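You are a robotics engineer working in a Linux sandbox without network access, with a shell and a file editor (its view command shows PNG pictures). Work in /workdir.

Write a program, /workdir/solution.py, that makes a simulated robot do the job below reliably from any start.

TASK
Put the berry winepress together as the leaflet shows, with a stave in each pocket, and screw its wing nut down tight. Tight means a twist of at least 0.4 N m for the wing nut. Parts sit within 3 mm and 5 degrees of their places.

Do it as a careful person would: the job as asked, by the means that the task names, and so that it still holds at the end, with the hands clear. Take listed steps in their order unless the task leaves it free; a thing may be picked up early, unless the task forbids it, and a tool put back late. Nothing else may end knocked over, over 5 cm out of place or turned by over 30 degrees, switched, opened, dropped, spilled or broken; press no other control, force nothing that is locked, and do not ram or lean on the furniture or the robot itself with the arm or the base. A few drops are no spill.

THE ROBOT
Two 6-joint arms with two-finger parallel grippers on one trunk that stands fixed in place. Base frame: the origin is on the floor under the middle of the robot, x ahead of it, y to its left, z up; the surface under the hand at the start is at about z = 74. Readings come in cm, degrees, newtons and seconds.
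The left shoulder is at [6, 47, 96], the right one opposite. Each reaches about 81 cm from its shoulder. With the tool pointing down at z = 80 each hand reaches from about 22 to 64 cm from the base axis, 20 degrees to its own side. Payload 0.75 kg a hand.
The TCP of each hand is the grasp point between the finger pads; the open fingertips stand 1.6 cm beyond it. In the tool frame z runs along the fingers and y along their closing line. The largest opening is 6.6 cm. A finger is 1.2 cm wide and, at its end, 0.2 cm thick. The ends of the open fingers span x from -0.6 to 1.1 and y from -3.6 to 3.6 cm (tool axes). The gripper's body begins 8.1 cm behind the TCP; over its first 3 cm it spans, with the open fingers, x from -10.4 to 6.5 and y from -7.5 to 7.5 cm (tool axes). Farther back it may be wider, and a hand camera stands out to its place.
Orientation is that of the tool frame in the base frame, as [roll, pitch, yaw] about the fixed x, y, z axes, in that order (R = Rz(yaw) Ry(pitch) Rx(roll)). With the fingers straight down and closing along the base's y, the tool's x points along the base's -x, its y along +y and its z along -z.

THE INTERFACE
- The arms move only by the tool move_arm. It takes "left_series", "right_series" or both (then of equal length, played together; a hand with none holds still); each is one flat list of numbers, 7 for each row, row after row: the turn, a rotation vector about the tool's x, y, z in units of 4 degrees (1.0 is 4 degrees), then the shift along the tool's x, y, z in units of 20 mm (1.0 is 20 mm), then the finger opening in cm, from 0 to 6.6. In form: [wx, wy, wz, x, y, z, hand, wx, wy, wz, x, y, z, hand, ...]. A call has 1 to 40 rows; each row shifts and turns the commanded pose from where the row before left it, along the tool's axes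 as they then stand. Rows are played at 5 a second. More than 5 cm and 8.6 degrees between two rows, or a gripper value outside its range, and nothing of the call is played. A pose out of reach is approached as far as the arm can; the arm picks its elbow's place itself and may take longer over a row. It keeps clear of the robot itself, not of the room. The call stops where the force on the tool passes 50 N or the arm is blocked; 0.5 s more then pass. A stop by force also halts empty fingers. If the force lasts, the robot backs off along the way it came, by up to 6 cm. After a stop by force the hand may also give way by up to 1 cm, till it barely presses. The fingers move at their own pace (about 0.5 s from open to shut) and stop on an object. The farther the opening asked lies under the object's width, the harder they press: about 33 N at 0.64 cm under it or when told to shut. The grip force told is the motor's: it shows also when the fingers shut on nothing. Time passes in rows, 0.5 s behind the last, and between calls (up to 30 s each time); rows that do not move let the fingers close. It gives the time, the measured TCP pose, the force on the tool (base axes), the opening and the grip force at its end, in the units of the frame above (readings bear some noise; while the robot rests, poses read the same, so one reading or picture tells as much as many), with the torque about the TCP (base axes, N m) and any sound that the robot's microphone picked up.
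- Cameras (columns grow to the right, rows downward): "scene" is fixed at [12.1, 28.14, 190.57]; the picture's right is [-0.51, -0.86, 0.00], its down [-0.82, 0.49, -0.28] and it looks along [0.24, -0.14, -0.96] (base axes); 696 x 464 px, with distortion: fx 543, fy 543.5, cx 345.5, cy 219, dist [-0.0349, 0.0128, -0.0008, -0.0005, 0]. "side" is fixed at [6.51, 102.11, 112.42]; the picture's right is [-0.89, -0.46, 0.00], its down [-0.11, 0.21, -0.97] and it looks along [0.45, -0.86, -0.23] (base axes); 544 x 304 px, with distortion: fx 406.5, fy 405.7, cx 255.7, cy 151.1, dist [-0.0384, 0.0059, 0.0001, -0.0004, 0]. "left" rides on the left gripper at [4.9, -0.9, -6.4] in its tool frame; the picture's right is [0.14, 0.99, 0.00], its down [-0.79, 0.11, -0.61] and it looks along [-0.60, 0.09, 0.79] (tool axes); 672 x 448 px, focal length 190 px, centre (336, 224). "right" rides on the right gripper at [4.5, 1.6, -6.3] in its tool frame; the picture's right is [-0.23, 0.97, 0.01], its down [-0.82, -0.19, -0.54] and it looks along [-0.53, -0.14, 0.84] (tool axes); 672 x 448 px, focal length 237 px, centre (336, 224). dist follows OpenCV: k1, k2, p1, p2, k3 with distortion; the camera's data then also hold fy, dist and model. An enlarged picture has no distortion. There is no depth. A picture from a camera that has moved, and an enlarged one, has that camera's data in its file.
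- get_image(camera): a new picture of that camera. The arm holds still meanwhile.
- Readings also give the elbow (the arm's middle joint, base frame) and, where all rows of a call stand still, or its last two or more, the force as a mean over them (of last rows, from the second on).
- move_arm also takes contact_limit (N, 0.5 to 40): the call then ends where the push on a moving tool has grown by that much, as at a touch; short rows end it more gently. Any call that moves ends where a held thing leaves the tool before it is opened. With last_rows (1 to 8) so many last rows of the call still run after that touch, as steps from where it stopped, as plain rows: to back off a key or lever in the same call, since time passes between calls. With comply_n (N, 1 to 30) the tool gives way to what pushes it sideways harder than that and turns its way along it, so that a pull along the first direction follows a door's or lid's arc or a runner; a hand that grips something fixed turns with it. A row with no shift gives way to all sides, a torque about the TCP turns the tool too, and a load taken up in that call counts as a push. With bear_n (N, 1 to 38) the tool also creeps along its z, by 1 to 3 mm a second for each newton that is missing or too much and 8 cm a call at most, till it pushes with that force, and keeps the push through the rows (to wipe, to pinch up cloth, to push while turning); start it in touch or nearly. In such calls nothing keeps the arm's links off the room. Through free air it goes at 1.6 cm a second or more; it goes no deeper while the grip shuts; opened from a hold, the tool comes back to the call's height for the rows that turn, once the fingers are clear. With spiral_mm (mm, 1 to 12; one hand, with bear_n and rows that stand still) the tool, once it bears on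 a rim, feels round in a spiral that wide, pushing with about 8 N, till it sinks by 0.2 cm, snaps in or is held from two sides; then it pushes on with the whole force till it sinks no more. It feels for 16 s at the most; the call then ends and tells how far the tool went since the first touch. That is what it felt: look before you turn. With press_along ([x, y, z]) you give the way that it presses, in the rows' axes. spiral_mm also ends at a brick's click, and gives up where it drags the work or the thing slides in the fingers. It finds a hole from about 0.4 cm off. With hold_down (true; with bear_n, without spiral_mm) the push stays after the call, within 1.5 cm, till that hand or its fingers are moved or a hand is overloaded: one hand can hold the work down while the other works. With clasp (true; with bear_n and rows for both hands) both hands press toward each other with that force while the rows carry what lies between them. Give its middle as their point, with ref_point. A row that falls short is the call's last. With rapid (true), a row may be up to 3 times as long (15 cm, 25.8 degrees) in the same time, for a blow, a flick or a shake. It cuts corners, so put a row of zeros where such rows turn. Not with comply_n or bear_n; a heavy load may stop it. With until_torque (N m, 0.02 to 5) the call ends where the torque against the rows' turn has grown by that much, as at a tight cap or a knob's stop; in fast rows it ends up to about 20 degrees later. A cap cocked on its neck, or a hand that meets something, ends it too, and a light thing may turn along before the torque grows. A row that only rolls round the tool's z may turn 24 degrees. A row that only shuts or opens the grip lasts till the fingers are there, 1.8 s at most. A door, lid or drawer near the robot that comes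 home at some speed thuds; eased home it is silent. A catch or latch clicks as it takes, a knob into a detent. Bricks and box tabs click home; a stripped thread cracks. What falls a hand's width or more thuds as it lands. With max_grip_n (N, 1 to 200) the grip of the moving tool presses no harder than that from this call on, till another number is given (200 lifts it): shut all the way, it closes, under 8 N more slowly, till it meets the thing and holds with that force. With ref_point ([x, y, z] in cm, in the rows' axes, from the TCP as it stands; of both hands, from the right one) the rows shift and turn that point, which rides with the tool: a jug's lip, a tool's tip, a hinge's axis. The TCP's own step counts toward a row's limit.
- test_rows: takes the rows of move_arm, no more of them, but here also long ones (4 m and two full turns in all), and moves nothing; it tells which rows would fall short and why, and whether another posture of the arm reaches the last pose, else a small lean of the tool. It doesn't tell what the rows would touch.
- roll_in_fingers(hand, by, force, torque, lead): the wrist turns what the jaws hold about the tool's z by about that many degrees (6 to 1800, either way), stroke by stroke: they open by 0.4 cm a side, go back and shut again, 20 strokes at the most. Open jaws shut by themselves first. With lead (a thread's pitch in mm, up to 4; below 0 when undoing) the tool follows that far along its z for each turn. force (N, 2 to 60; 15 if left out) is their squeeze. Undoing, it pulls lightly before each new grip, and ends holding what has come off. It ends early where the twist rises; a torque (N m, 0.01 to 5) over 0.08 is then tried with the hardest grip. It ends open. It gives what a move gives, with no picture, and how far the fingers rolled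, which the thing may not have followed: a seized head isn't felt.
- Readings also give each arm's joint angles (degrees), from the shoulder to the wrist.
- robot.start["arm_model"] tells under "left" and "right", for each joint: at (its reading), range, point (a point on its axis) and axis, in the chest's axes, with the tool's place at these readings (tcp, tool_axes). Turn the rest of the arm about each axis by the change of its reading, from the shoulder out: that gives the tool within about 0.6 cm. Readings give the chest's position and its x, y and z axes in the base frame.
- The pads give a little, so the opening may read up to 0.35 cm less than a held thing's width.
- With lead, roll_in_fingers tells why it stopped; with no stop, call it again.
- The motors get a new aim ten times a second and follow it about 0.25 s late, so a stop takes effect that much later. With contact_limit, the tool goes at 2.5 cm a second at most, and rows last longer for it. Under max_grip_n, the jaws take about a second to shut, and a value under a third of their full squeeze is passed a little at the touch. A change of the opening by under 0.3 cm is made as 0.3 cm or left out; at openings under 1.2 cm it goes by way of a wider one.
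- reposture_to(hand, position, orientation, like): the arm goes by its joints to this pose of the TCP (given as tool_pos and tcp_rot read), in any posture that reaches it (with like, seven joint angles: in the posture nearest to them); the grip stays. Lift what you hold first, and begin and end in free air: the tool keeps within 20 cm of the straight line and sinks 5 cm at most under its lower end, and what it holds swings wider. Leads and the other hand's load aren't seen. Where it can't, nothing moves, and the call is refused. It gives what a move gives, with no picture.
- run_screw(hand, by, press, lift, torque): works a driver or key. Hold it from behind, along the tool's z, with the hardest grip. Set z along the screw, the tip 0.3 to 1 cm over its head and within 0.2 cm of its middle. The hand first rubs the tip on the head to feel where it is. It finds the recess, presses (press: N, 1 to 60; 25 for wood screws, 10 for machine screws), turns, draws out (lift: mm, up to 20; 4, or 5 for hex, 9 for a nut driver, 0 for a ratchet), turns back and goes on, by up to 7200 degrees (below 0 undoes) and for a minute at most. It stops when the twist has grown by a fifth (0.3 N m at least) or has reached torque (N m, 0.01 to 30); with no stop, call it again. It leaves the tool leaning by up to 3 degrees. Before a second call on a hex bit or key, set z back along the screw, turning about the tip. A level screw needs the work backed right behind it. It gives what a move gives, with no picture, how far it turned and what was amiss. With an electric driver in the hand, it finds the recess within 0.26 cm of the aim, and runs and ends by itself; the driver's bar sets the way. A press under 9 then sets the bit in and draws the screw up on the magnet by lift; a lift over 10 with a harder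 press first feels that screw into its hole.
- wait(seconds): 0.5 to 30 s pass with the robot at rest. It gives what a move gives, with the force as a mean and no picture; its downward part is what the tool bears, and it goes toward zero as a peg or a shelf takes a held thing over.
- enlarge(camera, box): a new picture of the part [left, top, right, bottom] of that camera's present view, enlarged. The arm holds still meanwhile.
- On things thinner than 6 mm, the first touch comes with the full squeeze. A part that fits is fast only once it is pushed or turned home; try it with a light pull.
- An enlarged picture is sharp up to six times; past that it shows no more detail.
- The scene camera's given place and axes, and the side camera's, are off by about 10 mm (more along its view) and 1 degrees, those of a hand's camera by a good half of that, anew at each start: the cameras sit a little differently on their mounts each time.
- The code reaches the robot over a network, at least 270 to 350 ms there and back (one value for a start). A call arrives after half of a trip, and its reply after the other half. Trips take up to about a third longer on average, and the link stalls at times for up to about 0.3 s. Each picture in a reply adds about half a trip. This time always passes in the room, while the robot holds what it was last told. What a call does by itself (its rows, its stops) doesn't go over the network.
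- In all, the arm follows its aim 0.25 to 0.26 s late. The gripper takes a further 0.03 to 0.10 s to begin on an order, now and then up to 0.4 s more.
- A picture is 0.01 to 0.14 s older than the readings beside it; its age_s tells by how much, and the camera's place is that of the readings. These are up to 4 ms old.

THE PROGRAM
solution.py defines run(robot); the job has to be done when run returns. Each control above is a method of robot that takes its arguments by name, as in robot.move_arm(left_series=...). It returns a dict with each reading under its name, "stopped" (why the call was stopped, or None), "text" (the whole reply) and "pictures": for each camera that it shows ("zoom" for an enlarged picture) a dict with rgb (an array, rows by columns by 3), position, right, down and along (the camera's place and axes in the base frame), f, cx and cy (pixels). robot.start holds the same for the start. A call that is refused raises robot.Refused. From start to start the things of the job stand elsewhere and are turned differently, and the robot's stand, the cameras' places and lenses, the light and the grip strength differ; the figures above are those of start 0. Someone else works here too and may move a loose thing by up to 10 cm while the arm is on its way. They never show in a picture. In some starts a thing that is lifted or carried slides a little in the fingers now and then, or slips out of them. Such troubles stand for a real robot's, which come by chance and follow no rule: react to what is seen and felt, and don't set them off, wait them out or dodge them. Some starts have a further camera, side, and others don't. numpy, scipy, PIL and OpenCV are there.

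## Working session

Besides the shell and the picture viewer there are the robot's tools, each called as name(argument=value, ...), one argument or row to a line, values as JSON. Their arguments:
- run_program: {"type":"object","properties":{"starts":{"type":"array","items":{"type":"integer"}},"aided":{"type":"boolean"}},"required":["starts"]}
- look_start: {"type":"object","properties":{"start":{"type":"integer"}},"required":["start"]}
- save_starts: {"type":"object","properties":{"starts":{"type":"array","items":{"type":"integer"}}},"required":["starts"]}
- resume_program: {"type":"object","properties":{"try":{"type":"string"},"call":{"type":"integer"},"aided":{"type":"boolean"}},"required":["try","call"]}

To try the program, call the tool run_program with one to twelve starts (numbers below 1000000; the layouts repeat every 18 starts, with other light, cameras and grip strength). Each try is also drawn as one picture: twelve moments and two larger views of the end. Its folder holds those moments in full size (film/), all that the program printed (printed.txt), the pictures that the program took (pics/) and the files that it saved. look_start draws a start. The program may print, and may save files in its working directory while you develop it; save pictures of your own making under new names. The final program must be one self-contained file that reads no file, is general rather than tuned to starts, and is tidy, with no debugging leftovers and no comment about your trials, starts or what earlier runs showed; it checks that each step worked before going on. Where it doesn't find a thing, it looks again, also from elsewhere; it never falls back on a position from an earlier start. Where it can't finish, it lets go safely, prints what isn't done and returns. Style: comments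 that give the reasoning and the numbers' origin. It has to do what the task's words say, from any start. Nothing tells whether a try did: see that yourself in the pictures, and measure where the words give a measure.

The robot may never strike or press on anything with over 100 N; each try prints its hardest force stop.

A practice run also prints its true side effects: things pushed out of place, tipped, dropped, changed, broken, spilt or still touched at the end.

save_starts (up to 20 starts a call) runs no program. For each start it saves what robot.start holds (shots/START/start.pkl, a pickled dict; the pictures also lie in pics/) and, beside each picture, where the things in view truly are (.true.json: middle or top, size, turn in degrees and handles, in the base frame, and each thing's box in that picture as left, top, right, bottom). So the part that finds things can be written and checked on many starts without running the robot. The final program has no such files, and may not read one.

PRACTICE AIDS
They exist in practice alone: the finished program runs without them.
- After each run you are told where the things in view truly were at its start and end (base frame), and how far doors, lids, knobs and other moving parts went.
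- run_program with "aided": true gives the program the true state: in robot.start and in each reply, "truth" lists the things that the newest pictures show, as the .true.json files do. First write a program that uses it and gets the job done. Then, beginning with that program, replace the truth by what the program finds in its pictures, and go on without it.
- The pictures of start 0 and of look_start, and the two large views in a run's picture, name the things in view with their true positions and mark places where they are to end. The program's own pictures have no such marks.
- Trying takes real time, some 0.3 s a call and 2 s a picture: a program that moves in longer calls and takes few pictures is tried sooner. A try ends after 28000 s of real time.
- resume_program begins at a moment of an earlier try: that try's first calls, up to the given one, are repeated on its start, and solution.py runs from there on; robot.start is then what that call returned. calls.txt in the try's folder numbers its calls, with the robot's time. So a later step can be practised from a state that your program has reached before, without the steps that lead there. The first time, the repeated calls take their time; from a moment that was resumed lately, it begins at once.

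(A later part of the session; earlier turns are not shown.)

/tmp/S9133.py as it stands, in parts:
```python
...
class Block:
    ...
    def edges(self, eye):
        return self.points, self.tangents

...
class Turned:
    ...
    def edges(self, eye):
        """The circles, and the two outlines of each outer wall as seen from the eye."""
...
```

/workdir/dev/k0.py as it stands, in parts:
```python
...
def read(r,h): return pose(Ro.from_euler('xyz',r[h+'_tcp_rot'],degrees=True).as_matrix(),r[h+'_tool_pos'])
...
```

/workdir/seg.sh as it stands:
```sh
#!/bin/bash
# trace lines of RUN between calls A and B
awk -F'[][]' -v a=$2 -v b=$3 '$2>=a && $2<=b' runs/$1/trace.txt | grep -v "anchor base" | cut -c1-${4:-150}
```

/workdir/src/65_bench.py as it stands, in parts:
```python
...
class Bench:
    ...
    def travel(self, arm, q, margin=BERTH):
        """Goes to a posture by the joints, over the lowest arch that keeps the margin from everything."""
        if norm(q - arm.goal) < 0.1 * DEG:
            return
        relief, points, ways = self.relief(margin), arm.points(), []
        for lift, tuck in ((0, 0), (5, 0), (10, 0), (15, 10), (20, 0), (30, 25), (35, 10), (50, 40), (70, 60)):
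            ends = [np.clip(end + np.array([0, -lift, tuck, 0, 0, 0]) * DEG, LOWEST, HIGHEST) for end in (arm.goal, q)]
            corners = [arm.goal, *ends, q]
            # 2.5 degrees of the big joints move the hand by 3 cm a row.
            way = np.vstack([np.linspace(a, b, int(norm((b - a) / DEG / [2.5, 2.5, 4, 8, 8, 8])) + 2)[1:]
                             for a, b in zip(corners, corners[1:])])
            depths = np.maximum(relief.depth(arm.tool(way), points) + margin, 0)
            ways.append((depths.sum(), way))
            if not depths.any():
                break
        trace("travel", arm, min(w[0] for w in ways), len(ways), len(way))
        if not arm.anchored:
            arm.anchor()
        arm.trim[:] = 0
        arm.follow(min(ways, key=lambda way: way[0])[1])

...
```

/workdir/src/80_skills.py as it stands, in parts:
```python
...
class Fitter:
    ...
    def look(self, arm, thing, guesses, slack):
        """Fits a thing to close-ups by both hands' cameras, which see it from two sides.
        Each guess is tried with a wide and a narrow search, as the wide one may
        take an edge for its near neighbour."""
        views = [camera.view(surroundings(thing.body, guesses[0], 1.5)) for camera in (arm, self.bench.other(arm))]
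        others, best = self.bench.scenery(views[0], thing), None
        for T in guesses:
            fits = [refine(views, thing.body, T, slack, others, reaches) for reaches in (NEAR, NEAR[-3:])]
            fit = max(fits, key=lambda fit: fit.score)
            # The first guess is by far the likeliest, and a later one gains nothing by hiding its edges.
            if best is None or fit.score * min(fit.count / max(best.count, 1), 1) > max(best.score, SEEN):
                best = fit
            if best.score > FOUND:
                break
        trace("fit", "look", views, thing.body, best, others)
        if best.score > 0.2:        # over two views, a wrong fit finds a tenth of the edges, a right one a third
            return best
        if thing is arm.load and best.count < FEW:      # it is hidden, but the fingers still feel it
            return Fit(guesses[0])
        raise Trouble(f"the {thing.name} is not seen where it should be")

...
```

run_program(
  starts=[132,133,134,135,136,137,138,139,140,141,142,143],
  aided=true,
)

```text
start 132: the program ran to its end; ended at 1367 s after 582 calls; force stops 0; side effects: none; picture: runs/066_start132/film.png
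truly, at the start (base frame, cm): stave middle [25.8, 46.9, 77.8], turned 105.0 degrees; stave middle [26.8, 43.1, 77.8], turned -76.0 degrees; stave middle [27.8, 39.3, 77.8], turned 105.0 degrees; stave middle [28.8, 35.5, 77.8], turned 103.0 degrees; stave middle [29.8, 31.7, 77.8], turned 102.0 degrees; stave middle [37.8, -0.8, 77.8], turned 45.0 degrees; stave middle [35.0, -3.6, 77.8], turned 45.0 degrees; stave middle [32.2, -6.4, 77.8], turned 45.0 degrees; stave middle [29.5, -9.2, 77.8], turned 45.0 degrees; stave middle [26.7, -12.0, 77.8], turned 42.0 degrees; drain disc middle [40.9, 57.3, 74.0], turned -84.0 degrees; pressing plate middle [57.6, -7.4, 74.9], turned 170.0 degrees; spacer block middle [29.1, -29.1, 74.4], turned -80.0 degrees; thrust collar middle [41.4, 4.3, 73.7], turned 166.0 degrees; hoop middle [46.8, 26.4, 74.9], turned 142.0 degrees; wing nut middle [56.8, 7.5, 74.8], turned -8.0 degrees
truly, at the end (base frame, cm):

start 133: the program ran to its end; ended at 2555 s after 1239 calls; force stops 0; side effects: none; picture: runs/066_start133/film.png
truly, at the start (base frame, cm): stave middle [46.4, 26.4, 78.5], turned -76.0 degrees; stave middle [47.4, 22.5, 78.5], turned 106.0 degrees; stave middle [48.5, 18.7, 78.5], turned 106.0 degrees; stave middle [49.6, 14.8, 78.5], turned 106.0 degrees; stave middle [50.7, 11.0, 78.5], turned 106.0 degrees; stave middle [47.9, -28.1, 78.5], turned 65.0 degrees; stave middle [46.2, -31.8, 78.5], turned 65.0 degrees; stave middle [44.5, -35.4, 78.5], turned -112.0 degrees; stave middle [42.8, -39.0, 78.5], turned 65.0 degrees; stave middle [41.2, -42.6, 78.5], turned 65.0 degrees; drain disc middle [49.6, 39.0, 74.6], turned 133.0 degrees; pressing plate middle [63.8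, -25.8, 75.5], turned 5.0 degrees; spacer block middle [31.2, -34.8, 75.0], turned 67.0 degrees; thrust collar middle [71.0, -37.7, 74.3], turned -106.0 degrees; hoop middle [39.4, 1.1, 75.5], turned -49.0 degrees; wing nut middle [46.8, -19.4, 75.4], turned -120.0 degrees
truly, at the end (base frame, cm): stave middle [51.4, -4.1, 81.1], turned -81.0 degrees; stave middle [57.1, 1.5, 81.1], turned 171.0 degrees; stave middle [52.8, -7.0, 81.1], turned 134.0 degrees; stave middle [54.0, 1.1, 81.1], turned 27.0 degrees; stave middle [59.9, 0.2, 81.1], turned 135.0 degrees; stave middle [61.3, -2.6, 81.1], turned 99.0 degrees; stave middle [55.6, -8.4, 81.1], turned -9.0 degrees; stave middle [58.6, -7.8, 81.1], turned 26.0 degrees; stave middle [51.9, -1.1, 81.1], turned -117.0 degrees; stave middle [60.8, -5.7, 81.1], turned -117.0 degrees; drain disc middle [56.3, -3.2, 80.2], turned -160.0 degrees; pressing plate middle [56.4, -3.3, 82.9], turned -3.0 degrees; spacer block middle [56.4, -3.3, 86.0], turned 174.0 degrees; thrust collar middle [54.9, -6.3, 83.8], turned 79.0 degrees; hoop middle [56.4, -3.5, 85.7], turned -99.0 degrees; wing nut middle [46.8, -19.4, 75.4], turned -120.0 degrees

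start 134: the program ran to its end; ended at 2310 s after 1135 calls; force stops 0; side effects: none; picture: runs/066_start134/film.png
truly, at the start (base frame, cm): stave middle [38.8, 39.3, 78.7], turned 80.0 degrees; stave middle [38.2, 35.3, 78.7], turned -98.0 degrees; stave middle [37.5, 31.3, 78.7], turned 80.0 degrees; stave middle [36.8, 27.3, 78.7], turned 80.0 degrees; stave middle [36.1, 23.3, 78.7], turned 80.0 degrees; stave middle [34.1, -1.4, 78.7], turned -128.0 degrees; stave middle [31.4, -4.4, 78.7], turned 49.0 degrees; stave middle [28.7, -7.5, 78.7], turned 49.0 degrees; stave middle [26.0, -10.5, 78.7], turned 49.0 degrees; stave middle [23.3, -13.6, 78.7], turned -128.0 degrees; drain disc middle [52.5, 41.5, 74.7], turned 3.0 degrees; pressing plate middle [35.0, 13.1, 75.6], turned 89.0 degrees; spacer block middle [69.1, -22.9, 75.1], turned 39.0 degrees; thrust collar middle [25.5, -37.2, 74.4], turned 147.0 degrees; hoop middle [56.3, 24.0, 75.6], turned 154.0 degrees; wing nut middle [39.9, -49.1, 75.5], turned 135.0 degrees
truly, at the end (base frame, cm): stave middle [51.8, 0.4, 81.3], turned 95.0 degrees; stave middle [44.8, 4.7, 81.3], turned -158.0 degrees; stave middle [50.5, 3.2, 81.3], turned -50.0 degrees; stave middle [48.0, 4.8, 81.3], turned -14.0 degrees; stave middle [41.7, -0.4, 81.3], turned -87.0 degrees; stave middle [51.0, -2.7, 81.3], turned -122.0 degrees; stave middle [48.7, -4.7, 81.3], turned 22.0 degrees; stave middle [42.5, 2.6, 81.3], turned 58.0 degrees; stave middle [45.6, -5.0, 81.3], turned -15.0 degrees; stave middle [42.9, -3.3, 81.3], turned 129.0 degrees; drain disc middle [46.7, 0.0, 80.4], turned -145.0 degrees; pressing plate middle [46.7, 0.0, 83.1], turned 16.0 degrees; spacer block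 middle [46.7, 0.1, 86.3], turned 119.0 degrees; thrust collar middle [46.7, 0.1, 88.2], turned 52.0 degrees; hoop middle [46.9, -0.2, 85.9], turned 74.0 degrees; wing nut middle [48.9, -4.0, 87.1], turned 12.0 degrees

start 135: the program ran to its end; ended at 3323 s after 1607 calls; force stops 0; side effects: none; picture: runs/066_start135/film.png
truly, at the start (base frame, cm): stave middle [34.6, 15.6, 78.9], turned 69.0 degrees; stave middle [33.3, 12.2, 78.9], turned 69.0 degrees; stave middle [32.0, 8.7, 78.9], turned 69.0 degrees; stave middle [30.7, 5.2, 78.9], turned 69.0 degrees; stave middle [29.3, 1.7, 78.9], turned 69.0 degrees; stave middle [24.3, -22.0, 78.9], turned 98.0 degrees; stave middle [24.8, -25.7, 78.9], turned 98.0 degrees; stave middle [25.3, -29.4, 78.9], turned 98.0 degrees; stave middle [25.9, -33.1, 78.9], turned 98.0 degrees; stave middle [26.4, -36.8, 78.9], turned 98.0 degrees; drain disc middle [56.2, -22.6, 75.2], turned 88.0 degrees; pressing plate middle [33.3, -10.1, 76.1], turned -1.0 degrees; spacer block middle [59.6, 28.7, 75.6], turned 128.0 degrees; thrust collar middle [40.4, -27.2, 74.9], turned -133.0 degrees; hoop middle [48.0, 8.0, 76.1], turned 13.0 degrees; wing nut middle [64.8, -51.9, 76.0], turned -14.0 degrees
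truly, at the end (base frame, cm): stave middle [49.1, -6.6, 81.3], turned 141.0 degrees; stave middle [46.4, -5.6, 81.3], turned -3.0 degrees; stave middle [45.9, -14.9, 81.3], turned -3.0 degrees; stave middle [43.6, -6.3, 81.3], turned 33.0 degrees; stave middle [41.8, -8.6, 81.3], turned 69.0 degrees; stave middle [50.5, -11.9, 81.3], turned -111.0 degrees; stave middle [43.2, -13.8, 81.3], turned 140.0 degrees; stave middle [48.6, -14.1, 81.3], turned -147.0 degrees; stave middle [41.6, -11.4, 81.3], turned -75.0 degrees; stave middle [50.5, -9.0, 81.3], turned -75.0 degrees; drain disc middle [46.0, -10.2, 80.4], turned 113.0 degrees; pressing plate middle [46.1, -10.2, 83.0], turned -77.0 degrees; spacer block middle [46.1, -10.2, 85.9], turned 55.0 degrees; thrust collar middle [46.2, -10.2, 87.6], turned -71.0 degrees; hoop middle [46.0, -10.2, 85.5], turned -92.0 degrees; wing nut middle [69.8, -36.8, 75.7], turned -5.0 degrees

start 136: the program ran to its end; ended at 1492 s after 626 calls; force stops 0; side effects: none; picture: runs/066_start136/film.png
truly, at the start (base frame, cm): stave middle [37.7, 29.5, 79.5], turned 84.0 degrees; stave middle [37.3, 25.7, 79.5], turned 84.0 degrees; stave middle [37.0, 21.9, 79.5], turned 84.0 degrees; stave middle [36.6, 18.1, 79.5], turned 84.0 degrees; stave middle [36.2, 14.4, 79.5], turned 84.0 degrees; stave middle [37.0, -11.9, 79.5], turned 77.0 degrees; stave middle [36.1, -15.6, 79.5], turned 77.0 degrees; stave middle [35.3, -19.3, 79.5], turned 77.0 degrees; stave middle [34.4, -23.0, 79.5], turned 77.0 degrees; stave middle [33.6, -26.7, 79.5], turned 77.0 degrees; drain disc middle [66.0, -15.6, 75.8], turned -133.0 degrees; pressing plate middle [38.3, -1.5, 76.7], turned -6.0 degrees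; spacer block middle [57.7, 33.5, 76.2], turned 100.0 degrees; thrust collar middle [59.6, -32.5, 75.5], turned 14.0 degrees; hoop middle [54.4, 15.1, 76.7], turned 150.0 degrees; wing nut middle [39.2, -42.5, 76.6], turned -179.0 degrees
truly, at the end (base frame, cm):

start 137: the program ran to its end; ended at 1987 s after 891 calls; force stops 0; side effects: none; picture: runs/066_start137/film.png
truly, at the start (base frame, cm): stave middle [45.7, 29.0, 77.9], turned 84.0 degrees; stave middle [45.2, 25.2, 77.9], turned 83.0 degrees; stave middle [44.8, 21.4, 77.9], turned 83.0 degrees; stave middle [44.3, 17.5, 77.9], turned 83.0 degrees; stave middle [43.9, 13.7, 77.9], turned 83.0 degrees; stave middle [47.2, -13.8, 77.9], turned 105.0 degrees; stave middle [48.2, -17.5, 77.9], turned 105.0 degrees; stave middle [49.2, -21.2, 77.9], turned 105.0 degrees; stave middle [50.1, -25.0, 77.9], turned 105.0 degrees; stave middle [51.1, -28.7, 77.9], turned 105.0 degrees; drain disc middle [63.3, -23.1, 74.2], turned 29.0 degrees; pressing plate middle [41.2, 4.1, 75.0], turned -127.0 degrees; spacer block middle [56.4, 45.7, 74.6], turned 59.0 degrees; thrust collar middle [49.7, -43.1, 73.9], turned 162.0 degrees; hoop middle [65.7, 14.7, 75.0], turned -167.0 degrees; wing nut middle [42.4, -39.3, 74.9], turned -116.0 degrees
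truly, at the end (base frame, cm): stave middle [61.4, 7.6, 80.4], turned 138.0 degrees; stave middle [55.0, 0.5, 80.4], turned 138.0 degrees; stave middle [53.5, 3.0, 80.4], turned 102.0 degrees; stave middle [58.7, 8.8, 80.4], turned 174.0 degrees; stave middle [55.9, 8.1, 80.5], turned 30.0 degrees; stave middle [62.9, 5.0, 80.4], turned 102.0 degrees; stave middle [60.6, -0.2, 80.4], turned 30.0 degrees; stave middle [53.9, 5.9, 80.4], turned -114.0 degrees; stave middle [57.7, -0.6, 80.4], turned -6.0 degrees; stave middle [62.6, 2.1, 80.4], turned 66.0 degrees; drain disc middle [58.3, 4.1, 79.6], turned -8.0 degrees; pressing plate middle [41.2, 4.1, 75.0], turned -127.0 degrees; spacer block middle [56.4, 45.7, 74.6], turned 59.0 degrees; thrust collar middle [49.7, -43.1, 73.9], turned 162.0 degrees; hoop middle [55.6, 2.8, 83.9], turned -95.0 degrees; wing nut middle [42.4, -39.3, 74.9], turned -116.0 degrees

start 138: the program ran to its end; ended at 2537 s after 1273 calls; force stops 0; side effects: none; picture: runs/066_start138/film.png
truly, at the start (base frame, cm): stave middle [34.4, 25.7, 77.8], turned 92.0 degrees; stave middle [34.6, 21.9, 77.8], turned 91.0 degrees; stave middle [34.7, 18.0, 77.8], turned -84.0 degrees; stave middle [34.9, 14.2, 77.8], turned -88.0 degrees; stave middle [35.0, 10.4, 77.8], turned 92.0 degrees; stave middle [30.3, -10.6, 77.8], turned 86.0 degrees; stave middle [30.0, -14.4, 77.8], turned 86.0 degrees; stave middle [29.7, -18.3, 77.8], turned -98.0 degrees; stave middle [29.4, -22.1, 77.8], turned 86.0 degrees; stave middle [29.1, -25.9, 77.8], turned 86.0 degrees; drain disc middle [39.1, 38.4, 74.0], turned -12.0 degrees; pressing plate middle [55.9, 18.0, 74.9], turned -141.0 degrees; spacer block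 middle [38.1, -48.7, 74.4], turned -147.0 degrees; thrust collar middle [37.0, -35.2, 73.7], turned -102.0 degrees; hoop middle [53.9, -17.2, 74.9], turned 132.0 degrees; wing nut middle [69.5, -26.0, 74.8], turned 112.0 degrees
truly, at the end (base frame, cm): stave middle [53.0, 2.2, 80.2], turned -42.0 degrees; stave middle [50.4, 3.4, 80.3], turned -6.0 degrees; stave middle [45.2, -2.3, 80.2], turned 101.0 degrees; stave middle [46.7, -4.9, 80.3], turned -43.0 degrees; stave middle [47.5, 2.9, 80.2], turned 30.0 degrees; stave middle [54.5, -0.3, 80.2], turned 102.0 degrees; stave middle [52.3, -5.6, 80.3], turned -150.0 degrees; stave middle [45.5, 0.6, 80.2], turned 66.0 degrees; stave middle [49.3, -6.2, 80.3], turned 173.0 degrees; stave middle [54.2, -3.3, 80.2], turned -114.0 degrees; drain disc middle [49.8, -1.3, 79.4], turned -168.0 degrees; pressing plate middle [49.8, -1.3, 82.0], turned 138.0 degrees; spacer block middle [49.9, -1.3, 85.0], turned 146.0 degrees; thrust collar middle [51.3, -4.8, 82.9], turned -159.0 degrees; hoop middle [50.0, -1.4, 84.6], turned 85.0 degrees; wing nut middle [69.5, -26.0, 74.8], turned 112.0 degrees

start 139: the program ran to its end; ended at 2061 s after 934 calls; force stops 0; side effects: none; picture: runs/066_start139/film.png
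truly, at the start (base frame, cm): stave middle [33.8, 41.6, 78.4], turned 95.0 degrees; stave middle [34.1, 37.3, 78.4], turned 95.0 degrees; stave middle [34.4, 33.1, 78.4], turned 95.0 degrees; stave middle [34.8, 28.9, 78.4], turned 95.0 degrees; stave middle [35.1, 24.6, 78.4], turned 95.0 degrees; stave middle [41.7, -6.1, 78.4], turned 89.0 degrees; stave middle [41.7, -10.3, 78.4], turned 89.0 degrees; stave middle [41.6, -14.6, 78.4], turned 90.0 degrees; stave middle [41.5, -18.8, 78.4], turned 89.0 degrees; stave middle [41.4, -23.1, 78.4], turned 89.0 degrees; drain disc middle [48.6, 58.0, 74.2], turned 16.0 degrees; pressing plate middle [36.7, 14.4, 75.2], turned 145.0 degrees; spacer block middle [67.4, -39.7, 74.7], turned 110.0 degrees; thrust collar middle [61.8, -7.9, 73.9], turned -102.0 degrees; hoop middle [57.0, 30.3, 75.2], turned -25.0 degrees; wing nut middle [51.9, -6.6, 75.1], turned -69.0 degrees
truly, at the end (base frame, cm): stave middle [55.2, 15.5, 81.1], turned 8.0 degrees; stave middle [53.5, 5.6, 81.1], turned -28.0 degrees; stave middle [51.2, 7.9, 81.1], turned -64.0 degrees; stave middle [58.4, 14.9, 81.1], turned -29.0 degrees; stave middle [52.3, 14.0, 81.1], turned 44.0 degrees; stave middle [61.1, 9.3, 81.1], turned 80.0 degrees; stave middle [60.7, 12.6, 81.1], turned 115.0 degrees; stave middle [50.7, 11.2, 81.1], turned 80.0 degrees; stave middle [59.6, 6.4, 81.1], turned 44.0 degrees; stave middle [56.7, 5.0, 81.1], turned 9.0 degrees; drain disc middle [55.9, 10.1, 80.2], turned -65.0 degrees; pressing plate middle [55.9, 10.2, 83.1], turned -88.0 degrees; spacer block middle [55.9, 10.2, 86.4], turned -149.0 degrees; thrust collar middle [57.9, 13.2, 84.1], turned -177.0 degrees; hoop middle [55.8, 10.3, 85.9], turned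 -83.0 degrees; wing nut middle [51.9, -6.6, 75.1], turned -69.0 degrees

start 140: the program ran to its end; ended at 1761 s after 848 calls; force stops 0; side effects: none; picture: runs/066_start140/film.png
truly, at the start (base frame, cm): stave middle [39.5, 22.9, 78.8], turned 90.0 degrees; stave middle [39.5, 18.8, 78.8], turned 90.0 degrees; stave middle [39.6, 14.7, 78.8], turned 90.0 degrees; stave middle [39.6, 10.5, 78.8], turned 90.0 degrees; stave middle [39.6, 6.4, 78.8], turned 90.0 degrees; stave middle [30.7, -24.0, 78.8], turned 75.0 degrees; stave middle [29.6, -27.9, 78.8], turned 75.0 degrees; stave middle [28.6, -31.9, 78.8], turned 75.0 degrees; stave middle [27.6, -35.9, 78.8], turned 75.0 degrees; stave middle [26.5, -39.9, 78.8], turned 75.0 degrees; drain disc middle [63.0, 30.0, 74.8], turned -164.0 degrees; pressing plate middle [54.0, 9.9, 75.7], turned -143.0 degrees; spacer block middle [55.5, -19.1, 75.2], turned -10.0 degrees; thrust collar middle [65.9, -20.6, 74.5], turned -98.0 degrees; hoop middle [58.3, -37.4, 75.7], turned -117.0 degrees; wing nut middle [34.3, -2.0, 75.6], turned 26.0 degrees
truly, at the end (base frame, cm): stave middle [56.4, -2.8, 81.5], turned 133.0 degrees; stave middle [53.7, -1.3, 81.5], turned 169.0 degrees; stave middle [48.9, -9.8, 81.5], turned 133.0 degrees; stave middle [57.1, -8.9, 81.5], turned 61.0 degrees; stave middle [50.5, -1.8, 81.5], turned 25.0 degrees; stave middle [57.7, -5.8, 81.5], turned -83.0 degrees; stave middle [48.1, -3.9, 81.5], turned -119.0 degrees; stave middle [54.8, -11.0, 81.5], turned -155.0 degrees; stave middle [51.8, -11.3, 81.5], turned 169.0 degrees; stave middle [47.5, -6.9, 81.5], turned -83.0 degrees; drain disc middle [52.6, -6.4, 80.6], turned -152.0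 degrees; pressing plate middle [54.0, 9.9, 75.7], turned -143.0 degrees; spacer block middle [55.5, -19.1, 75.2], turned -10.0 degrees; thrust collar middle [65.9, -20.6, 74.5], turned -98.0 degrees; hoop middle [49.5, -6.1, 85.2], turned -98.0 degrees; wing nut middle [34.3, -2.0, 75.6], turned 26.0 degrees

start 141: the program ran to its end; ended at 1311 s after 626 calls; force stops 0; side effects: none; picture: runs/066_start141/film.png
truly, at the start (base frame, cm): stave middle [34.5, 15.9, 78.5], turned -91.0 degrees; stave middle [34.3, 11.7, 78.5], turned -90.0 degrees; stave middle [34.2, 7.5, 78.5], turned 88.0 degrees; stave middle [34.0, 3.3, 78.5], turned 88.0 degrees; stave middle [33.8, -0.9, 78.5], turned 88.0 degrees; stave middle [31.9, -27.6, 78.5], turned -98.0 degrees; stave middle [31.3, -31.8, 78.5], turned 82.0 degrees; stave middle [30.7, -36.0, 78.5], turned 82.0 degrees; stave middle [30.2, -40.1, 78.5], turned 82.0 degrees; stave middle [29.6, -44.3, 78.5], turned 82.0 degrees; drain disc middle [47.7, 17.6, 74.4], turned 43.0 degrees; pressing plate middle [42.2, -25.9, 75.4], turned 179.0 degrees; spacer block middle [56.0, -20.3, 74.8], turned -4.0 degrees; thrust collar middle [54.2, -46.0, 74.1], turned -56.0 degrees; hoop middle [27.1, -12.7, 75.4], turned -24.0 degrees; wing nut middle [65.3, -45.4, 75.3], turned 20.0 degrees
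truly, at the end (base frame, cm): stave middle [50.9, -6.5, 81.3], turned -38.0 degrees; stave middle [52.7, -9.3, 81.3], turned -74.0 degrees; stave middle [42.7, -12.1, 81.3], turned 106.0 degrees; stave middle [44.8, -6.3, 81.3], turned 34.0 degrees; stave middle [42.8, -8.9, 81.3], turned 70.0 degrees; stave middle [36.5, -19.1, 74.0], turned -1.0 degrees; stave middle [47.7, -15.8, 81.3], turned 178.0 degrees; stave middle [50.7, -15.0, 81.3], turned -147.0 degrees; stave middle [47.9, -5.5, 81.3], turned 178.0 degrees; stave middle [52.7, -12.5, 81.3], turned -109.0 degrees; drain disc middle [47.6, -10.6, 80.3], turned 86.0 degrees; pressing plate middle [42.2, -25.9, 75.4], turned 179.0 degrees; spacer block middle [56.0, -20.3, 74.8], turned -4.0 degrees; thrust collar middle [54.2, -46.0, 74.1], turned -56.0 degrees; hoop middle [27.1, -12.7, 75.4], turned -24.0 degrees; wing nut middle [65.3, -45.4, 75.3], turned 20.0 degrees

start 142: the program ran to its end; ended at 1506 s after 690 calls; force stops 0; side effects: none; picture: runs/066_start142/film.png
truly, at the start (base frame, cm): stave middle [48.4, 26.5, 78.9], turned 100.0 degrees; stave middle [49.0, 22.9, 78.9], turned 97.0 degrees; stave middle [49.7, 19.2, 78.9], turned 100.0 degrees; stave middle [50.4, 15.6, 78.9], turned 100.0 degrees; stave middle [51.0, 11.9, 78.9], turned 100.0 degrees; stave middle [36.1, -10.6, 78.9], turned 80.0 degrees; stave middle [35.5, -14.2, 78.9], turned 80.0 degrees; stave middle [34.8, -17.9, 78.9], turned 80.0 degrees; stave middle [34.1, -21.6, 78.9], turned 80.0 degrees; stave middle [33.5, -25.2, 78.9], turned -103.0 degrees; drain disc middle [50.2, 42.2, 75.3], turned 151.0 degrees; pressing plate middle [64.2, 37.4, 76.1], turned 44.0 degrees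; spacer block middle [37.0, 8.0, 75.6], turned -93.0 degrees; thrust collar middle [23.7, -20.3, 75.0], turned -168.0 degrees; hoop middle [46.1, -28.2, 76.1], turned 33.0 degrees; wing nut middle [38.8, -42.2, 76.0], turned -21.0 degrees
truly, at the end (base frame, cm): stave middle [48.7, -1.8, 81.3], turned 95.0 degrees; stave middle [57.0, 1.6, 81.3], turned 131.0 degrees; stave middle [54.5, 3.1, 81.3], turned 167.0 degrees; stave middle [58.1, -1.0, 81.3], turned 95.0 degrees; stave middle [49.9, -4.4, 81.3], turned 131.0 degrees; stave middle [52.3, -5.8, 81.3], turned -13.0 degrees; stave middle [51.6, 2.7, 81.3], turned 23.0 degrees; stave middle [55.2, -5.6, 81.3], turned -157.0 degrees; stave middle [49.5, 0.9, 81.3], turned -121.0 degrees; stave middle [57.4, -3.8, 81.3], turned 58.0 degrees; drain disc middle [53.5, -1.5, 80.5], turned -126.0 degrees; pressing plate middle [64.2, 37.4, 76.1], turned 44.0 degrees; spacer block middle [37.0, 8.0, 75.6], turned -93.0 degrees; thrust collar middle [23.7, -20.3, 75.0], turned -168.0 degrees; hoop middle [51.4, -2.3, 85.4], turned 113.0 degrees; wing nut middle [38.8, -42.2, 76.0], turned -21.0 degrees

start 143: the program ran to its end; ended at 2342 s after 1065 calls; force stops 0; side effects: none; picture: runs/066_start143/film.png
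truly, at the start (base frame, cm): stave middle [48.6, 34.8, 78.6], turned 74.0 degrees; stave middle [47.5, 31.0, 78.6], turned 74.0 degrees; stave middle [46.4, 27.2, 78.6], turned 74.0 degrees; stave middle [45.4, 23.4, 78.6], turned 74.0 degrees; stave middle [44.3, 19.6, 78.6], turned -104.0 degrees; stave middle [47.6, -17.7, 78.6], turned 47.0 degrees; stave middle [44.7, -20.4, 78.6], turned 43.0 degrees; stave middle [41.9, -23.1, 78.6], turned -135.0 degrees; stave middle [39.0, -25.8, 78.6], turned 43.0 degrees; stave middle [36.2, -28.5, 78.6], turned 43.0 degrees; drain disc middle [58.3, 50.0, 74.8], turned -104.0 degrees; pressing plate middle [65.8, -31.9, 75.6], turned 177.0 degrees; spacer block middle [32.3, -7.7, 75.2], turned 98.0 degrees; thrust collar middle [42.2, -44.2, 74.5], turned 63.0 degrees; hoop middle [58.9, 28.3, 75.6], turned 98.0 degrees; wing nut middle [67.5, -13.5, 75.5], turned 69.0 degrees
truly, at the end (base frame, cm): stave middle [58.3, 6.4, 81.1], turned 169.0 degrees; stave middle [62.2, 2.2, 81.1], turned 98.0 degrees; stave middle [55.3, 5.9, 81.2], turned -155.0 degrees; stave middle [60.9, 5.0, 81.1], turned 134.0 degrees; stave middle [53.0, 3.9, 81.1], turned -118.0 degrees; stave middle [53.8, -1.8, 81.1], turned 134.0 degrees; stave middle [56.5, -3.2, 81.1], turned 170.0 degrees; stave middle [52.5, 1.0, 81.1], turned -82.0 degrees; stave middle [61.7, -0.7, 81.1], turned 62.0 degrees; stave middle [59.5, -2.8, 81.1], turned -154.0 degrees; drain disc middle [57.3, 1.6, 80.3], turned 155.0 degrees; pressing plate middle [57.5, 1.6, 82.9], turned -91.0 degrees; spacer block middle [57.5, 1.6, 85.9], turned 162.0 degrees; thrust collar middle [57.4, 1.6, 87.8], turned -13.0 degrees; hoop middle [57.4, 1.5, 85.6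], turned 80.0 degrees; wing nut middle [57.4, 1.6, 90.1], turned -24.0 degrees
```

```bash
cd /workdir && cp dev/final_062.py solution.py; for s in 132 136 141; do echo == $s; grep -E "INJECT|TRUE|TROUBLE|tumbled|END|Error|Traceback" runs/066_start$s/trace.txt | grep -v "TROUBLE injected" | cut -c1-125 | head -12; done
```

```text
== 132
[103] INJECT drain disc [-3.62 -0.31  1.83]
[104]   TRUE [(array([-18.9,  -0.5,   0.9]), 0)]
[449] INJECT hoop [-0.32  0.79  0.52]
[450]   TRUE [(array([ 2.6, 18.8,  1.8]), 180)]
[505] TROUBLE the fingers missed the hoop
[515] TROUBLE the hoop was no longer in its place
[527] TROUBLE the hoop was no longer in its place
[540] TROUBLE the hoop was no longer in its place
[553] TROUBLE the hoop was no longer in its place
[566] TROUBLE the hoop was no longer in its place
[579] TROUBLE the hoop was no longer in its place
[582] END t 1365.9 ['hoop', 'pressing plate', 'spacer block', 'thrust collar', 'wing nut'] 16 [-0.17 -0.56 -0.06] ['stave 0.2
== 136
[533] TROUBLE stopped in row 14 (right hand): the held thing left the tool
[558] TROUBLE the fingers missed the pressing plate
[569] TROUBLE the fingers missed the pressing plate
[579] TROUBLE the fingers missed the pressing plate
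[588] TROUBLE the fingers missed the pressing plate
[598] TROUBLE the fingers missed the pressing plate
[609] TROUBLE the fingers missed the pressing plate
[619] TROUBLE the fingers missed the pressing plate
[626] END t 1491.5 ['pressing plate', 'spacer block', 'thrust collar', 'wing nut'] 16 [ 0.34 -0.28 -0.11] ['pressing plate 18
== 141
[508] TROUBLE the stave does not go in
[533] TROUBLE no hand can bring the stave to its place
[548] TROUBLE no hand can bring the stave to its place
[563] TROUBLE no hand can bring the stave to its place
[578] TROUBLE no hand can bring the stave to its place
[593] TROUBLE no hand can bring the stave to its place
[608] TROUBLE no hand can bring the stave to its place
[623] TROUBLE no hand can bring the stave to its place
[626] END t 1310.8 ['stave', 'hoop', 'pressing plate', 'spacer block', 'thrust collar', 'wing nut'] 16 [-0.17  0.5  -0.03] ['
```

```bash
cd /workdir; grep -B45 -m1 "TROUBLE" runs/066_start141/trace.txt | grep -v "anchor\|settle\|slid" | cut -c1-120 | tail -28; ./seg.sh 066_start141 509 533 120 | grep -v "settle\|perched" | head -20; grep "PLAN" runs/066_start141/trace.txt | sed -n '10,12p'
```

```text
[414]   fit 104 look stave 0.85 72 [ 44.43 -15.22  79.81] yaw -38.4 lean 0.7 sd [0.18 0.1  0.08]
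[420]   fit 106 look stave 0.85 81 [ 44.43 -15.21  79.83] yaw -38.7 lean 0.8 sd [0.56 0.22 0.16]
[423]   down 1.2 [-0.05 -0.02  1.15] [-1.6, 0.0, 4.4]
[424]   down 0.24 [-0.06  0.03  0.22] [-0.5, 1.6, 7.0]
[426]   fit 107 look stave 0.35 38 [ 43.6  -14.18  77.39] yaw -38.5 lean 11.1 sd [0.6  0.23 0.15]
[438]   fit 108 look stave 0.73 45 [ 44.56 -15.27  79.74] yaw -38.2 lean 1.5 sd [0.61 0.22 0.15]
[444]   fit 110 look stave 0.52 60 [ 44.67 -15.42  79.73] yaw -38.1 lean 2.5 sd [0.42 0.16 0.1 ]
[450]   fit 112 look stave 0.72 46 [ 44.67 -15.44  79.73] yaw -38.4 lean 2.6 sd [0.61 0.22 0.15]
[453]   down 1.2 [0.16 0.07 1.91] [-1.2, 3.6, 12.4]
[454]   down -0.4 [0.54 0.48 1.82] [-6.5, 2.7, 27.3]
[457]   fit 113 look stave 0.55 32 [ 43.69 -14.03  79.1 ] yaw -38.9 lean 11.6 sd [0.63 0.21 0.1 ]
[463]   fit 114 look stave 0.47 31 [ 44.73 -15.32  79.87] yaw -38.4 lean 1.0 sd [0.63 0.23 0.13]
[469]   fit 116 look stave 0.25 55 [ 44.82 -15.33  79.87] yaw -38.5 lean 1.4 sd [0.56 0.22 0.13]
[475]   fit 118 look stave 0.47 29 [ 44.86 -15.32  79.88] yaw -38.4 lean 2.0 sd [0.66 0.26 0.15]
[478]   down 1.2 [ 0.09 -0.12  1.96] [-4.4, -3.3, 13.0]
[479]   down -0.4 [0.43 0.12 1.89] [-10.4, -3.4, 26.0]
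[482]   fit 119 look stave 0.81 43 [ 44.54 -15.24  79.05] yaw -38.2 lean 0.4 sd [0.63 0.21 0.1 ]
[487]   fit 120 look stave 0.62 36 [ 44.65 -15.24  79.96] yaw -38.0 lean 0.4 sd [0.62 0.22 0.11]
[493]   fit 122 look stave 0.41 54 [ 44.73 -15.25  79.88] yaw -37.9 lean 1.0 sd [0.41 0.17 0.08]
[499]   fit 124 look stave 0.62 37 [ 44.8  -15.27  79.88] yaw -37.7 lean 1.7 sd [0.62 0.23 0.13]
[503]   down 1.2 [ 0.02 -0.01  1.82] [0.7, 6.4, 12.5]
[504]   down -0.4 [0.25 0.17 1.79] [-10.2, -1.5, 25.2]
[507]   fit 125 look stave 0.50 26 [ 43.73 -14.08  79.06] yaw -39.5 lean 11.4 sd [0.64 0.2  0.11]
[508] TROUBLE the stave does not go in
[513]   fit 126 look stave 0.14 131 [ 34.09 -21.14  77.43] yaw -60.2 lean 1.5 sd [0.36 0.1  0.09]
[517] state saved at t 1107.9
[522]   fit 127 examine stave 0.34 77 [ 44.98 -13.97  77.44] yaw -30.1 lean 0.0 sd [0.65 0.1  3.79]
[523]   fit 129 examine stave 0.20 85 [ 27.6  -44.63  74.22] yaw -8.9 lean 0.2 sd [0.22 1.25 3.74]
[524]   fit 131 examine stave 0.15 102 [ 30.71 -39.19  73.95] yaw 3.3 lean 0.2 sd [0.1  1.09 3.74]
[525]   fit 133 examine stave 0.17 108 [ 29.8  -37.43  74.56] yaw 94.4 lean 0.2 sd [0.98 0.09 3.64]
[526]   fit 135 examine stave 0.18 97 [ 30.42 -33.45  74.56] yaw 94.2 lean 0.2 sd [0.91 0.11 3.87]
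[527]   fit 137 examine stave 0.15 98 [ 31.61 -26.01  73.92] yaw 93.9 lean 0.2 sd [0.65 0.16 3.81]
[528]   fit 139 examine stave 0.18 106 [33.83  0.28 74.42] yaw 141.8 lean 0.1 sd [0.09 0.3  3.65]
[529]   fit 141 examine stave 0.20 84 [34.17  5.03 74.59] yaw 87.0 lean 0.1 sd [0.34 0.23 3.57]
[530]   fit 143 examine stave 0.16 88 [34.04  8.99 74.64] yaw 79.1 lean 0.1 sd [0.51 0.18 3.82]
[531]   fit 145 examine stave 0.20 82 [34.8  11.26 74.31] yaw 87.3 lean 0.1 sd [0.65 0.25 3.78]
[532]   fit 147 examine stave 0.16 90 [35.3  14.67 74.22] yaw 165.4 lean 0.1 sd [0.14 0.75 3.82]
[533]   fit 149 examine stave 0.99 137 [ 36.38 -23.57  74.84] yaw -1.8 lean 90.0 sd [0.06 0.58 0.08]
[533] PLAN stave 6 inf left (0, 0, 0, 0.9, 0) 
[533] TROUBLE no hand can bring the stave to its place
[367] PLAN stave 4 1.3 right (0, 12, 0, 0.9, 0) 
[393] PLAN stave 6 1.5 right (0, 24, 0, 0.9, 0) 
[533] PLAN stave 6 inf left (0, 0, 0, 0.9, 0) 
```

```bash
cd /workdir && ./seg.sh 066_start136 520 559 125 | grep -v settle | head -22; grep END runs/066_start136/trace.txt | cut -c100-220; sed -n 529,534p runs/066_start136/calls.txt | tr '\n' ';'
```

```text
[524]   fit 134 look hoop 0.74 754 [55.24 -1.93 84.71] yaw 172.1 lean 0.2 sd [0.03 0.04 0.03]
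[524]   sits [ 0.01  0.02 -0.02  0.02  0.03 -0.18]
[524] state saved at t 1255.3
[524] PLAN pressing plate 0 3.4 right (0, 41, 0, 3.4, 0) 
[524]   travel right crowding 0.0 (9, 88)
[526]   fit 135 take pressing plate 0.80 216 [37.97 -1.32 75.12] yaw 120.0 lean 0.0 sd [0.05 0.04 0.04]
[526]   moved by [ 0.01  0.03 -0.02 -0.   -0.   -0.  ]
[526]   travel right crowding 0.0 (9, 65)
[530]   gripped 3.33 3.41 [0.07 0.11 0.  ]
[532]   travel right crowding 0.0 (9, 75)
[533] !! move_arm ['stopped in row 14 (right hand): the held thing left the tool; the commanded pose is now the measured one'
[533] TROUBLE stopped in row 14 (right hand): the held thing left the tool
[536] state saved at t 1287.8
[542]   fit 136 examine pressing plate 0.26 132 [55.04 -1.15 81.41] yaw -7.7 lean 0.0 sd [0.09 0.31 1.22]
[542]   fit 137 perched pressing plate 0.48 160 [54.92 -1.24 81.45] yaw -7.7 lean 6.9 sd [0.07 0.32 0.8 ]
[543]   fit 138 examine pressing plate 0.67 264 [39.83  0.51 77.12] yaw -0.0 lean 0.0 sd [0.06 0.08 0.3 ]
[543] PLAN pressing plate 0 3.7 right (0, 33, 0, 3.4, 0) 
[549]   fit 140 take pressing plate 0.08 259 [39.98  1.51 75.15] yaw 105.0 lean 0.0 sd [0.07 0.08 0.1 ]
[549]   fit 141 perched pressing plate 0.60 252 [39.81  0.51 77.11] yaw 105.0 lean 0.1 sd [0.05 0.04 0.05]
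[549]   moved by [ 0.38 -0.31  1.98 -0.   -0.    0.  ]
[549] state saved at t 1331.3
[549] PLAN pressing plate 0 3.7 right (0, 33, 0, 3.4, 0) 
-0.11] ['pressing plate 18.56 0', 'spacer block 37.19 0', 'thrust collar 33.33 0', 'wing nut 45.77 0']
529 1272.3 s move_arm;530 1274.0 s move_arm;531 1276.3 s move_arm;532 1278.4 s move_arm;533 1283.0 s move_arm;534 1284.5 s move_arm;
```

```bash
cd /workdir && F=runs/066_start141/fits; G=runs/066_start136/fits; python - <<E
import cv2,numpy as np
r=lambda p: cv2.imread(p)
a=np.hstack([r('$F/106.jpg'),r('$G/138.jpg')]); b=np.hstack([r('$F/107.jpg'),r('$G/141.jpg')])
cv2.imwrite('/tmp/m1.png',cv2.resize(np.vstack([a,b]),None,fx=.72,fy=.72,interpolation=cv2.INTER_AREA))
E
./seg.sh 066_start141 393 412 130 | grep "fit\|slid\|over"; ./seg.sh 066_start136 550 558 130 | grep -v settle
```

```text
[393]   fit 99 look stave 0.84 114 [42.82 -9.21 77.08] yaw 70.0 lean 0.6 sd [0.1  0.06 0.05]
[395]   fit 100 take ? 0.58 354 [ 30.23 -36.42  73.49] yaw 81.0 lean 0.2 sd [0.05 0.05 0.07]
[405]   fit 101 look stave 0.86 153 [ 44.66 -15.21  87.45] yaw -38.1 lean 0.9 sd [0.08 0.05 0.06]
[405]   slid [-0.07  0.03  0.07 -0.18  0.82  0.15] 0.86 [0.08 0.05 0.06]
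[405]   over place: lift 10.0 fall 0.19
[409]   fit 102 look stave 0.83 69 [ 44.46 -15.27  79.82] yaw -38.2 lean 0.9 sd [0.43 0.19 0.15]
[551]   fit 142 take pressing plate 0.63 257 [39.81  0.52 77.12] yaw 105.0 lean 0.1 sd [0.04 0.04 0.05]
[551]   fit 143 perched pressing plate 0.63 257 [39.81  0.52 77.12] yaw 105.0 lean 0.1 sd [0.05 0.04 0.05]
[551]   moved by [ 0.01 -0.    0.01  0.    0.   -0.  ]
[557]   gripped 0.0 3.41 [0.07 0.04 0.14]
[558] TROUBLE the fingers missed the pressing plate
```

View /tmp/m1.png

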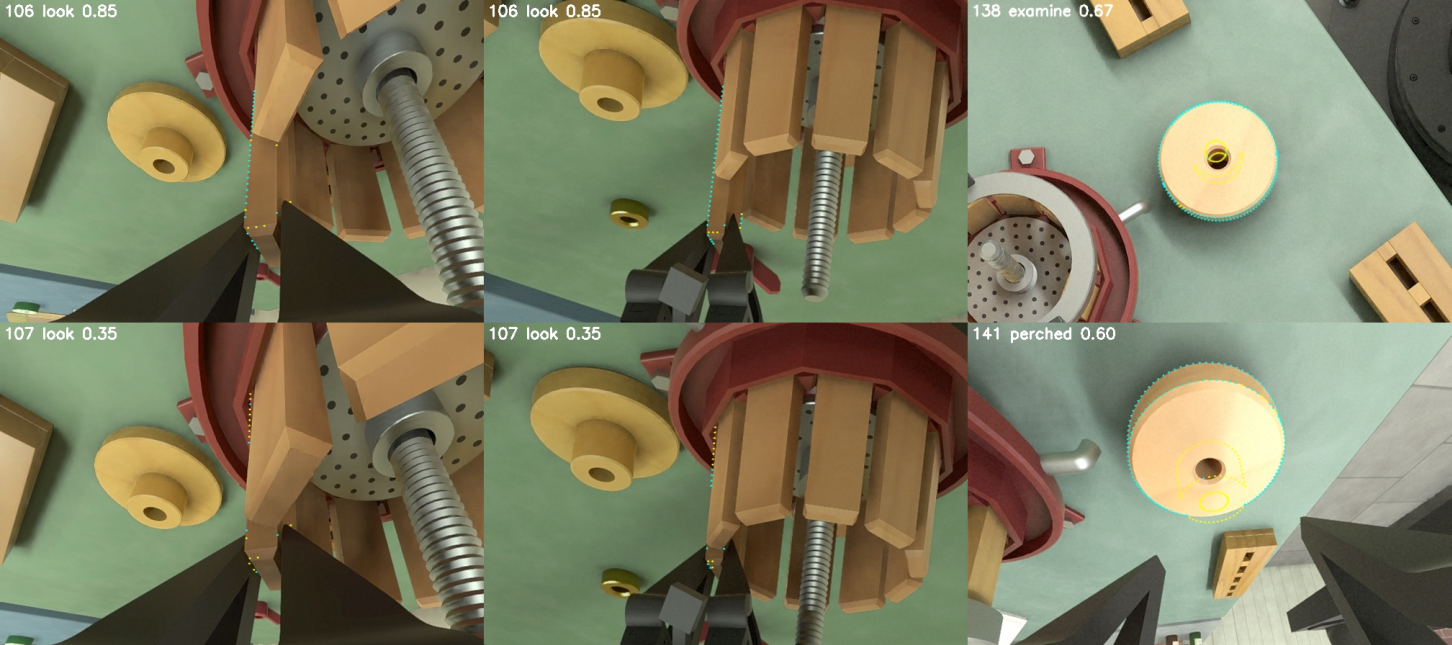

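```bash
cd /workdir && python - <<'E'
p='src/80_skills.py'; s=open(p).read()
s=s.replace("min(fit.count / max(best.count, 1), 1)","min(fit.count / max(best.count, 2 * FEW), 1)")
s=s.replace("# The first guess is by far the likeliest, and a later one gains nothing by hiding its edges.","# The first guess is by far the likeliest, and a later one counts less if it has few edges to show.")
open(p,'w').write(s)
p='src/65_bench.py'; s=open(p).read()
old="            ways.append((depths.sum(), way))\n"
assert old in s
s=s.replace(old,"            ways.append((depths.sum() + lift / 100, way))       # a high arch must gain some millimetres\n")
open(p,'w').write(s)
E
for s in 133 134 135 137 138 139 140 142 143; do echo "== $s"; grep -E "INJECT|TRUE|TROUBLE|tumbled" runs/066_start$s/trace.txt | grep -v "TROUBLE injected" | sed -E 's/^\[[0-9]+\] +//; s/array//g; s/INJECT ([a-z ]+) \[.*/\nI \1/; s/fit [0-9]+ tumbled [a-z ]+ ([0-9.]+ [0-9]+) .*lean ([0-9.]+) .*/tum \1 L\2/; s/TROUBLE //; s/ +/ /g' | awk '!/^TRUE.*(None|\] \[)/' | awk '!seen[substr($0,1,18)]++ || /^I|^$/' | tr '\n' '|' | sed 's/||/\n/g' | cut -c1-250; echo; done
```

```text
== 133
|I thrust collar|TRUE [(([-1.3, -3.4, 10. ]), 147)]|no hand can bring the thrust collar to its place|tum 0.54 137 L92.8|tum 0.59 121 L92.7|tum 0.63 142 L105.0|tum 0.63 138 L105.0|

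== 134
|I wing nut|TRUE [(([ 2.8, -19.5, 1.4]), 0)]
I wing nut|TRUE [(([ 1.5, -4.7, 13. ]), 71)]|the wing nut was no longer in its place|the wing nut is out of reach|

== 135
|I pressing plate|TRUE [(([10.7, -6.6, 1.5]), 0)]
I spacer block|TRUE [(([15.4, 17.8, 1. ]), 0)]
I thrust collar|TRUE [(([-12.9, -9.1, 0.3]), 0)]|stopped in row 8 (right hand): the held thing left the tool|the wing nut was no longer in its place|

== 137
stopped in row 7 (left hand): the held thing left the tool
I hoop|TRUE [(([-2.5, -0.8, 10.4]), 42)]|the stave is not seen where it should be|the stave was no longer in its place|no hand can bring the stave to its place|

== 138
|I thrust collar|TRUE [(([ 1.1, -3.4, 9.7]), 87)]|tum 0.40 235 L80.8|the thrust collar was no longer in its place|tum 0.71 84 L100.6|no hand can bring the thrust collar to its place|tum 0.43 204 L80.3|tum 0.42 201 L79.3|tum 0.41 201 L80.5|tum 0.43 22

== 139
the drain disc was no longer in its place
I thrust collar|TRUE [(([ 2.1, 3.4, 10.9]), 94)]|the thrust collar is not seen where it should be|

== 140
|I drain disc|TRUE [(([-15.8, -13.9, 2.2]), 19)]
I hoop|TRUE [(([-3.4, 0.4, 11.3]), 41)]|no hand can bring the stave to its place|

== 142
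the drain disc was no longer in its place
I hoop|TRUE [(([-2.4, -0.6, 10.8]), 22)]|the stave is not seen where it should be|no hand can bring the stave to its place|

== 143
the stave cannot be put down as it is held
I wing nut|TRUE [(([ 9.2, -29.1, 1.4]), 90)]
I wing nut|TRUE [(([-19.6, -7.3, 1.4]), 90)]|
```

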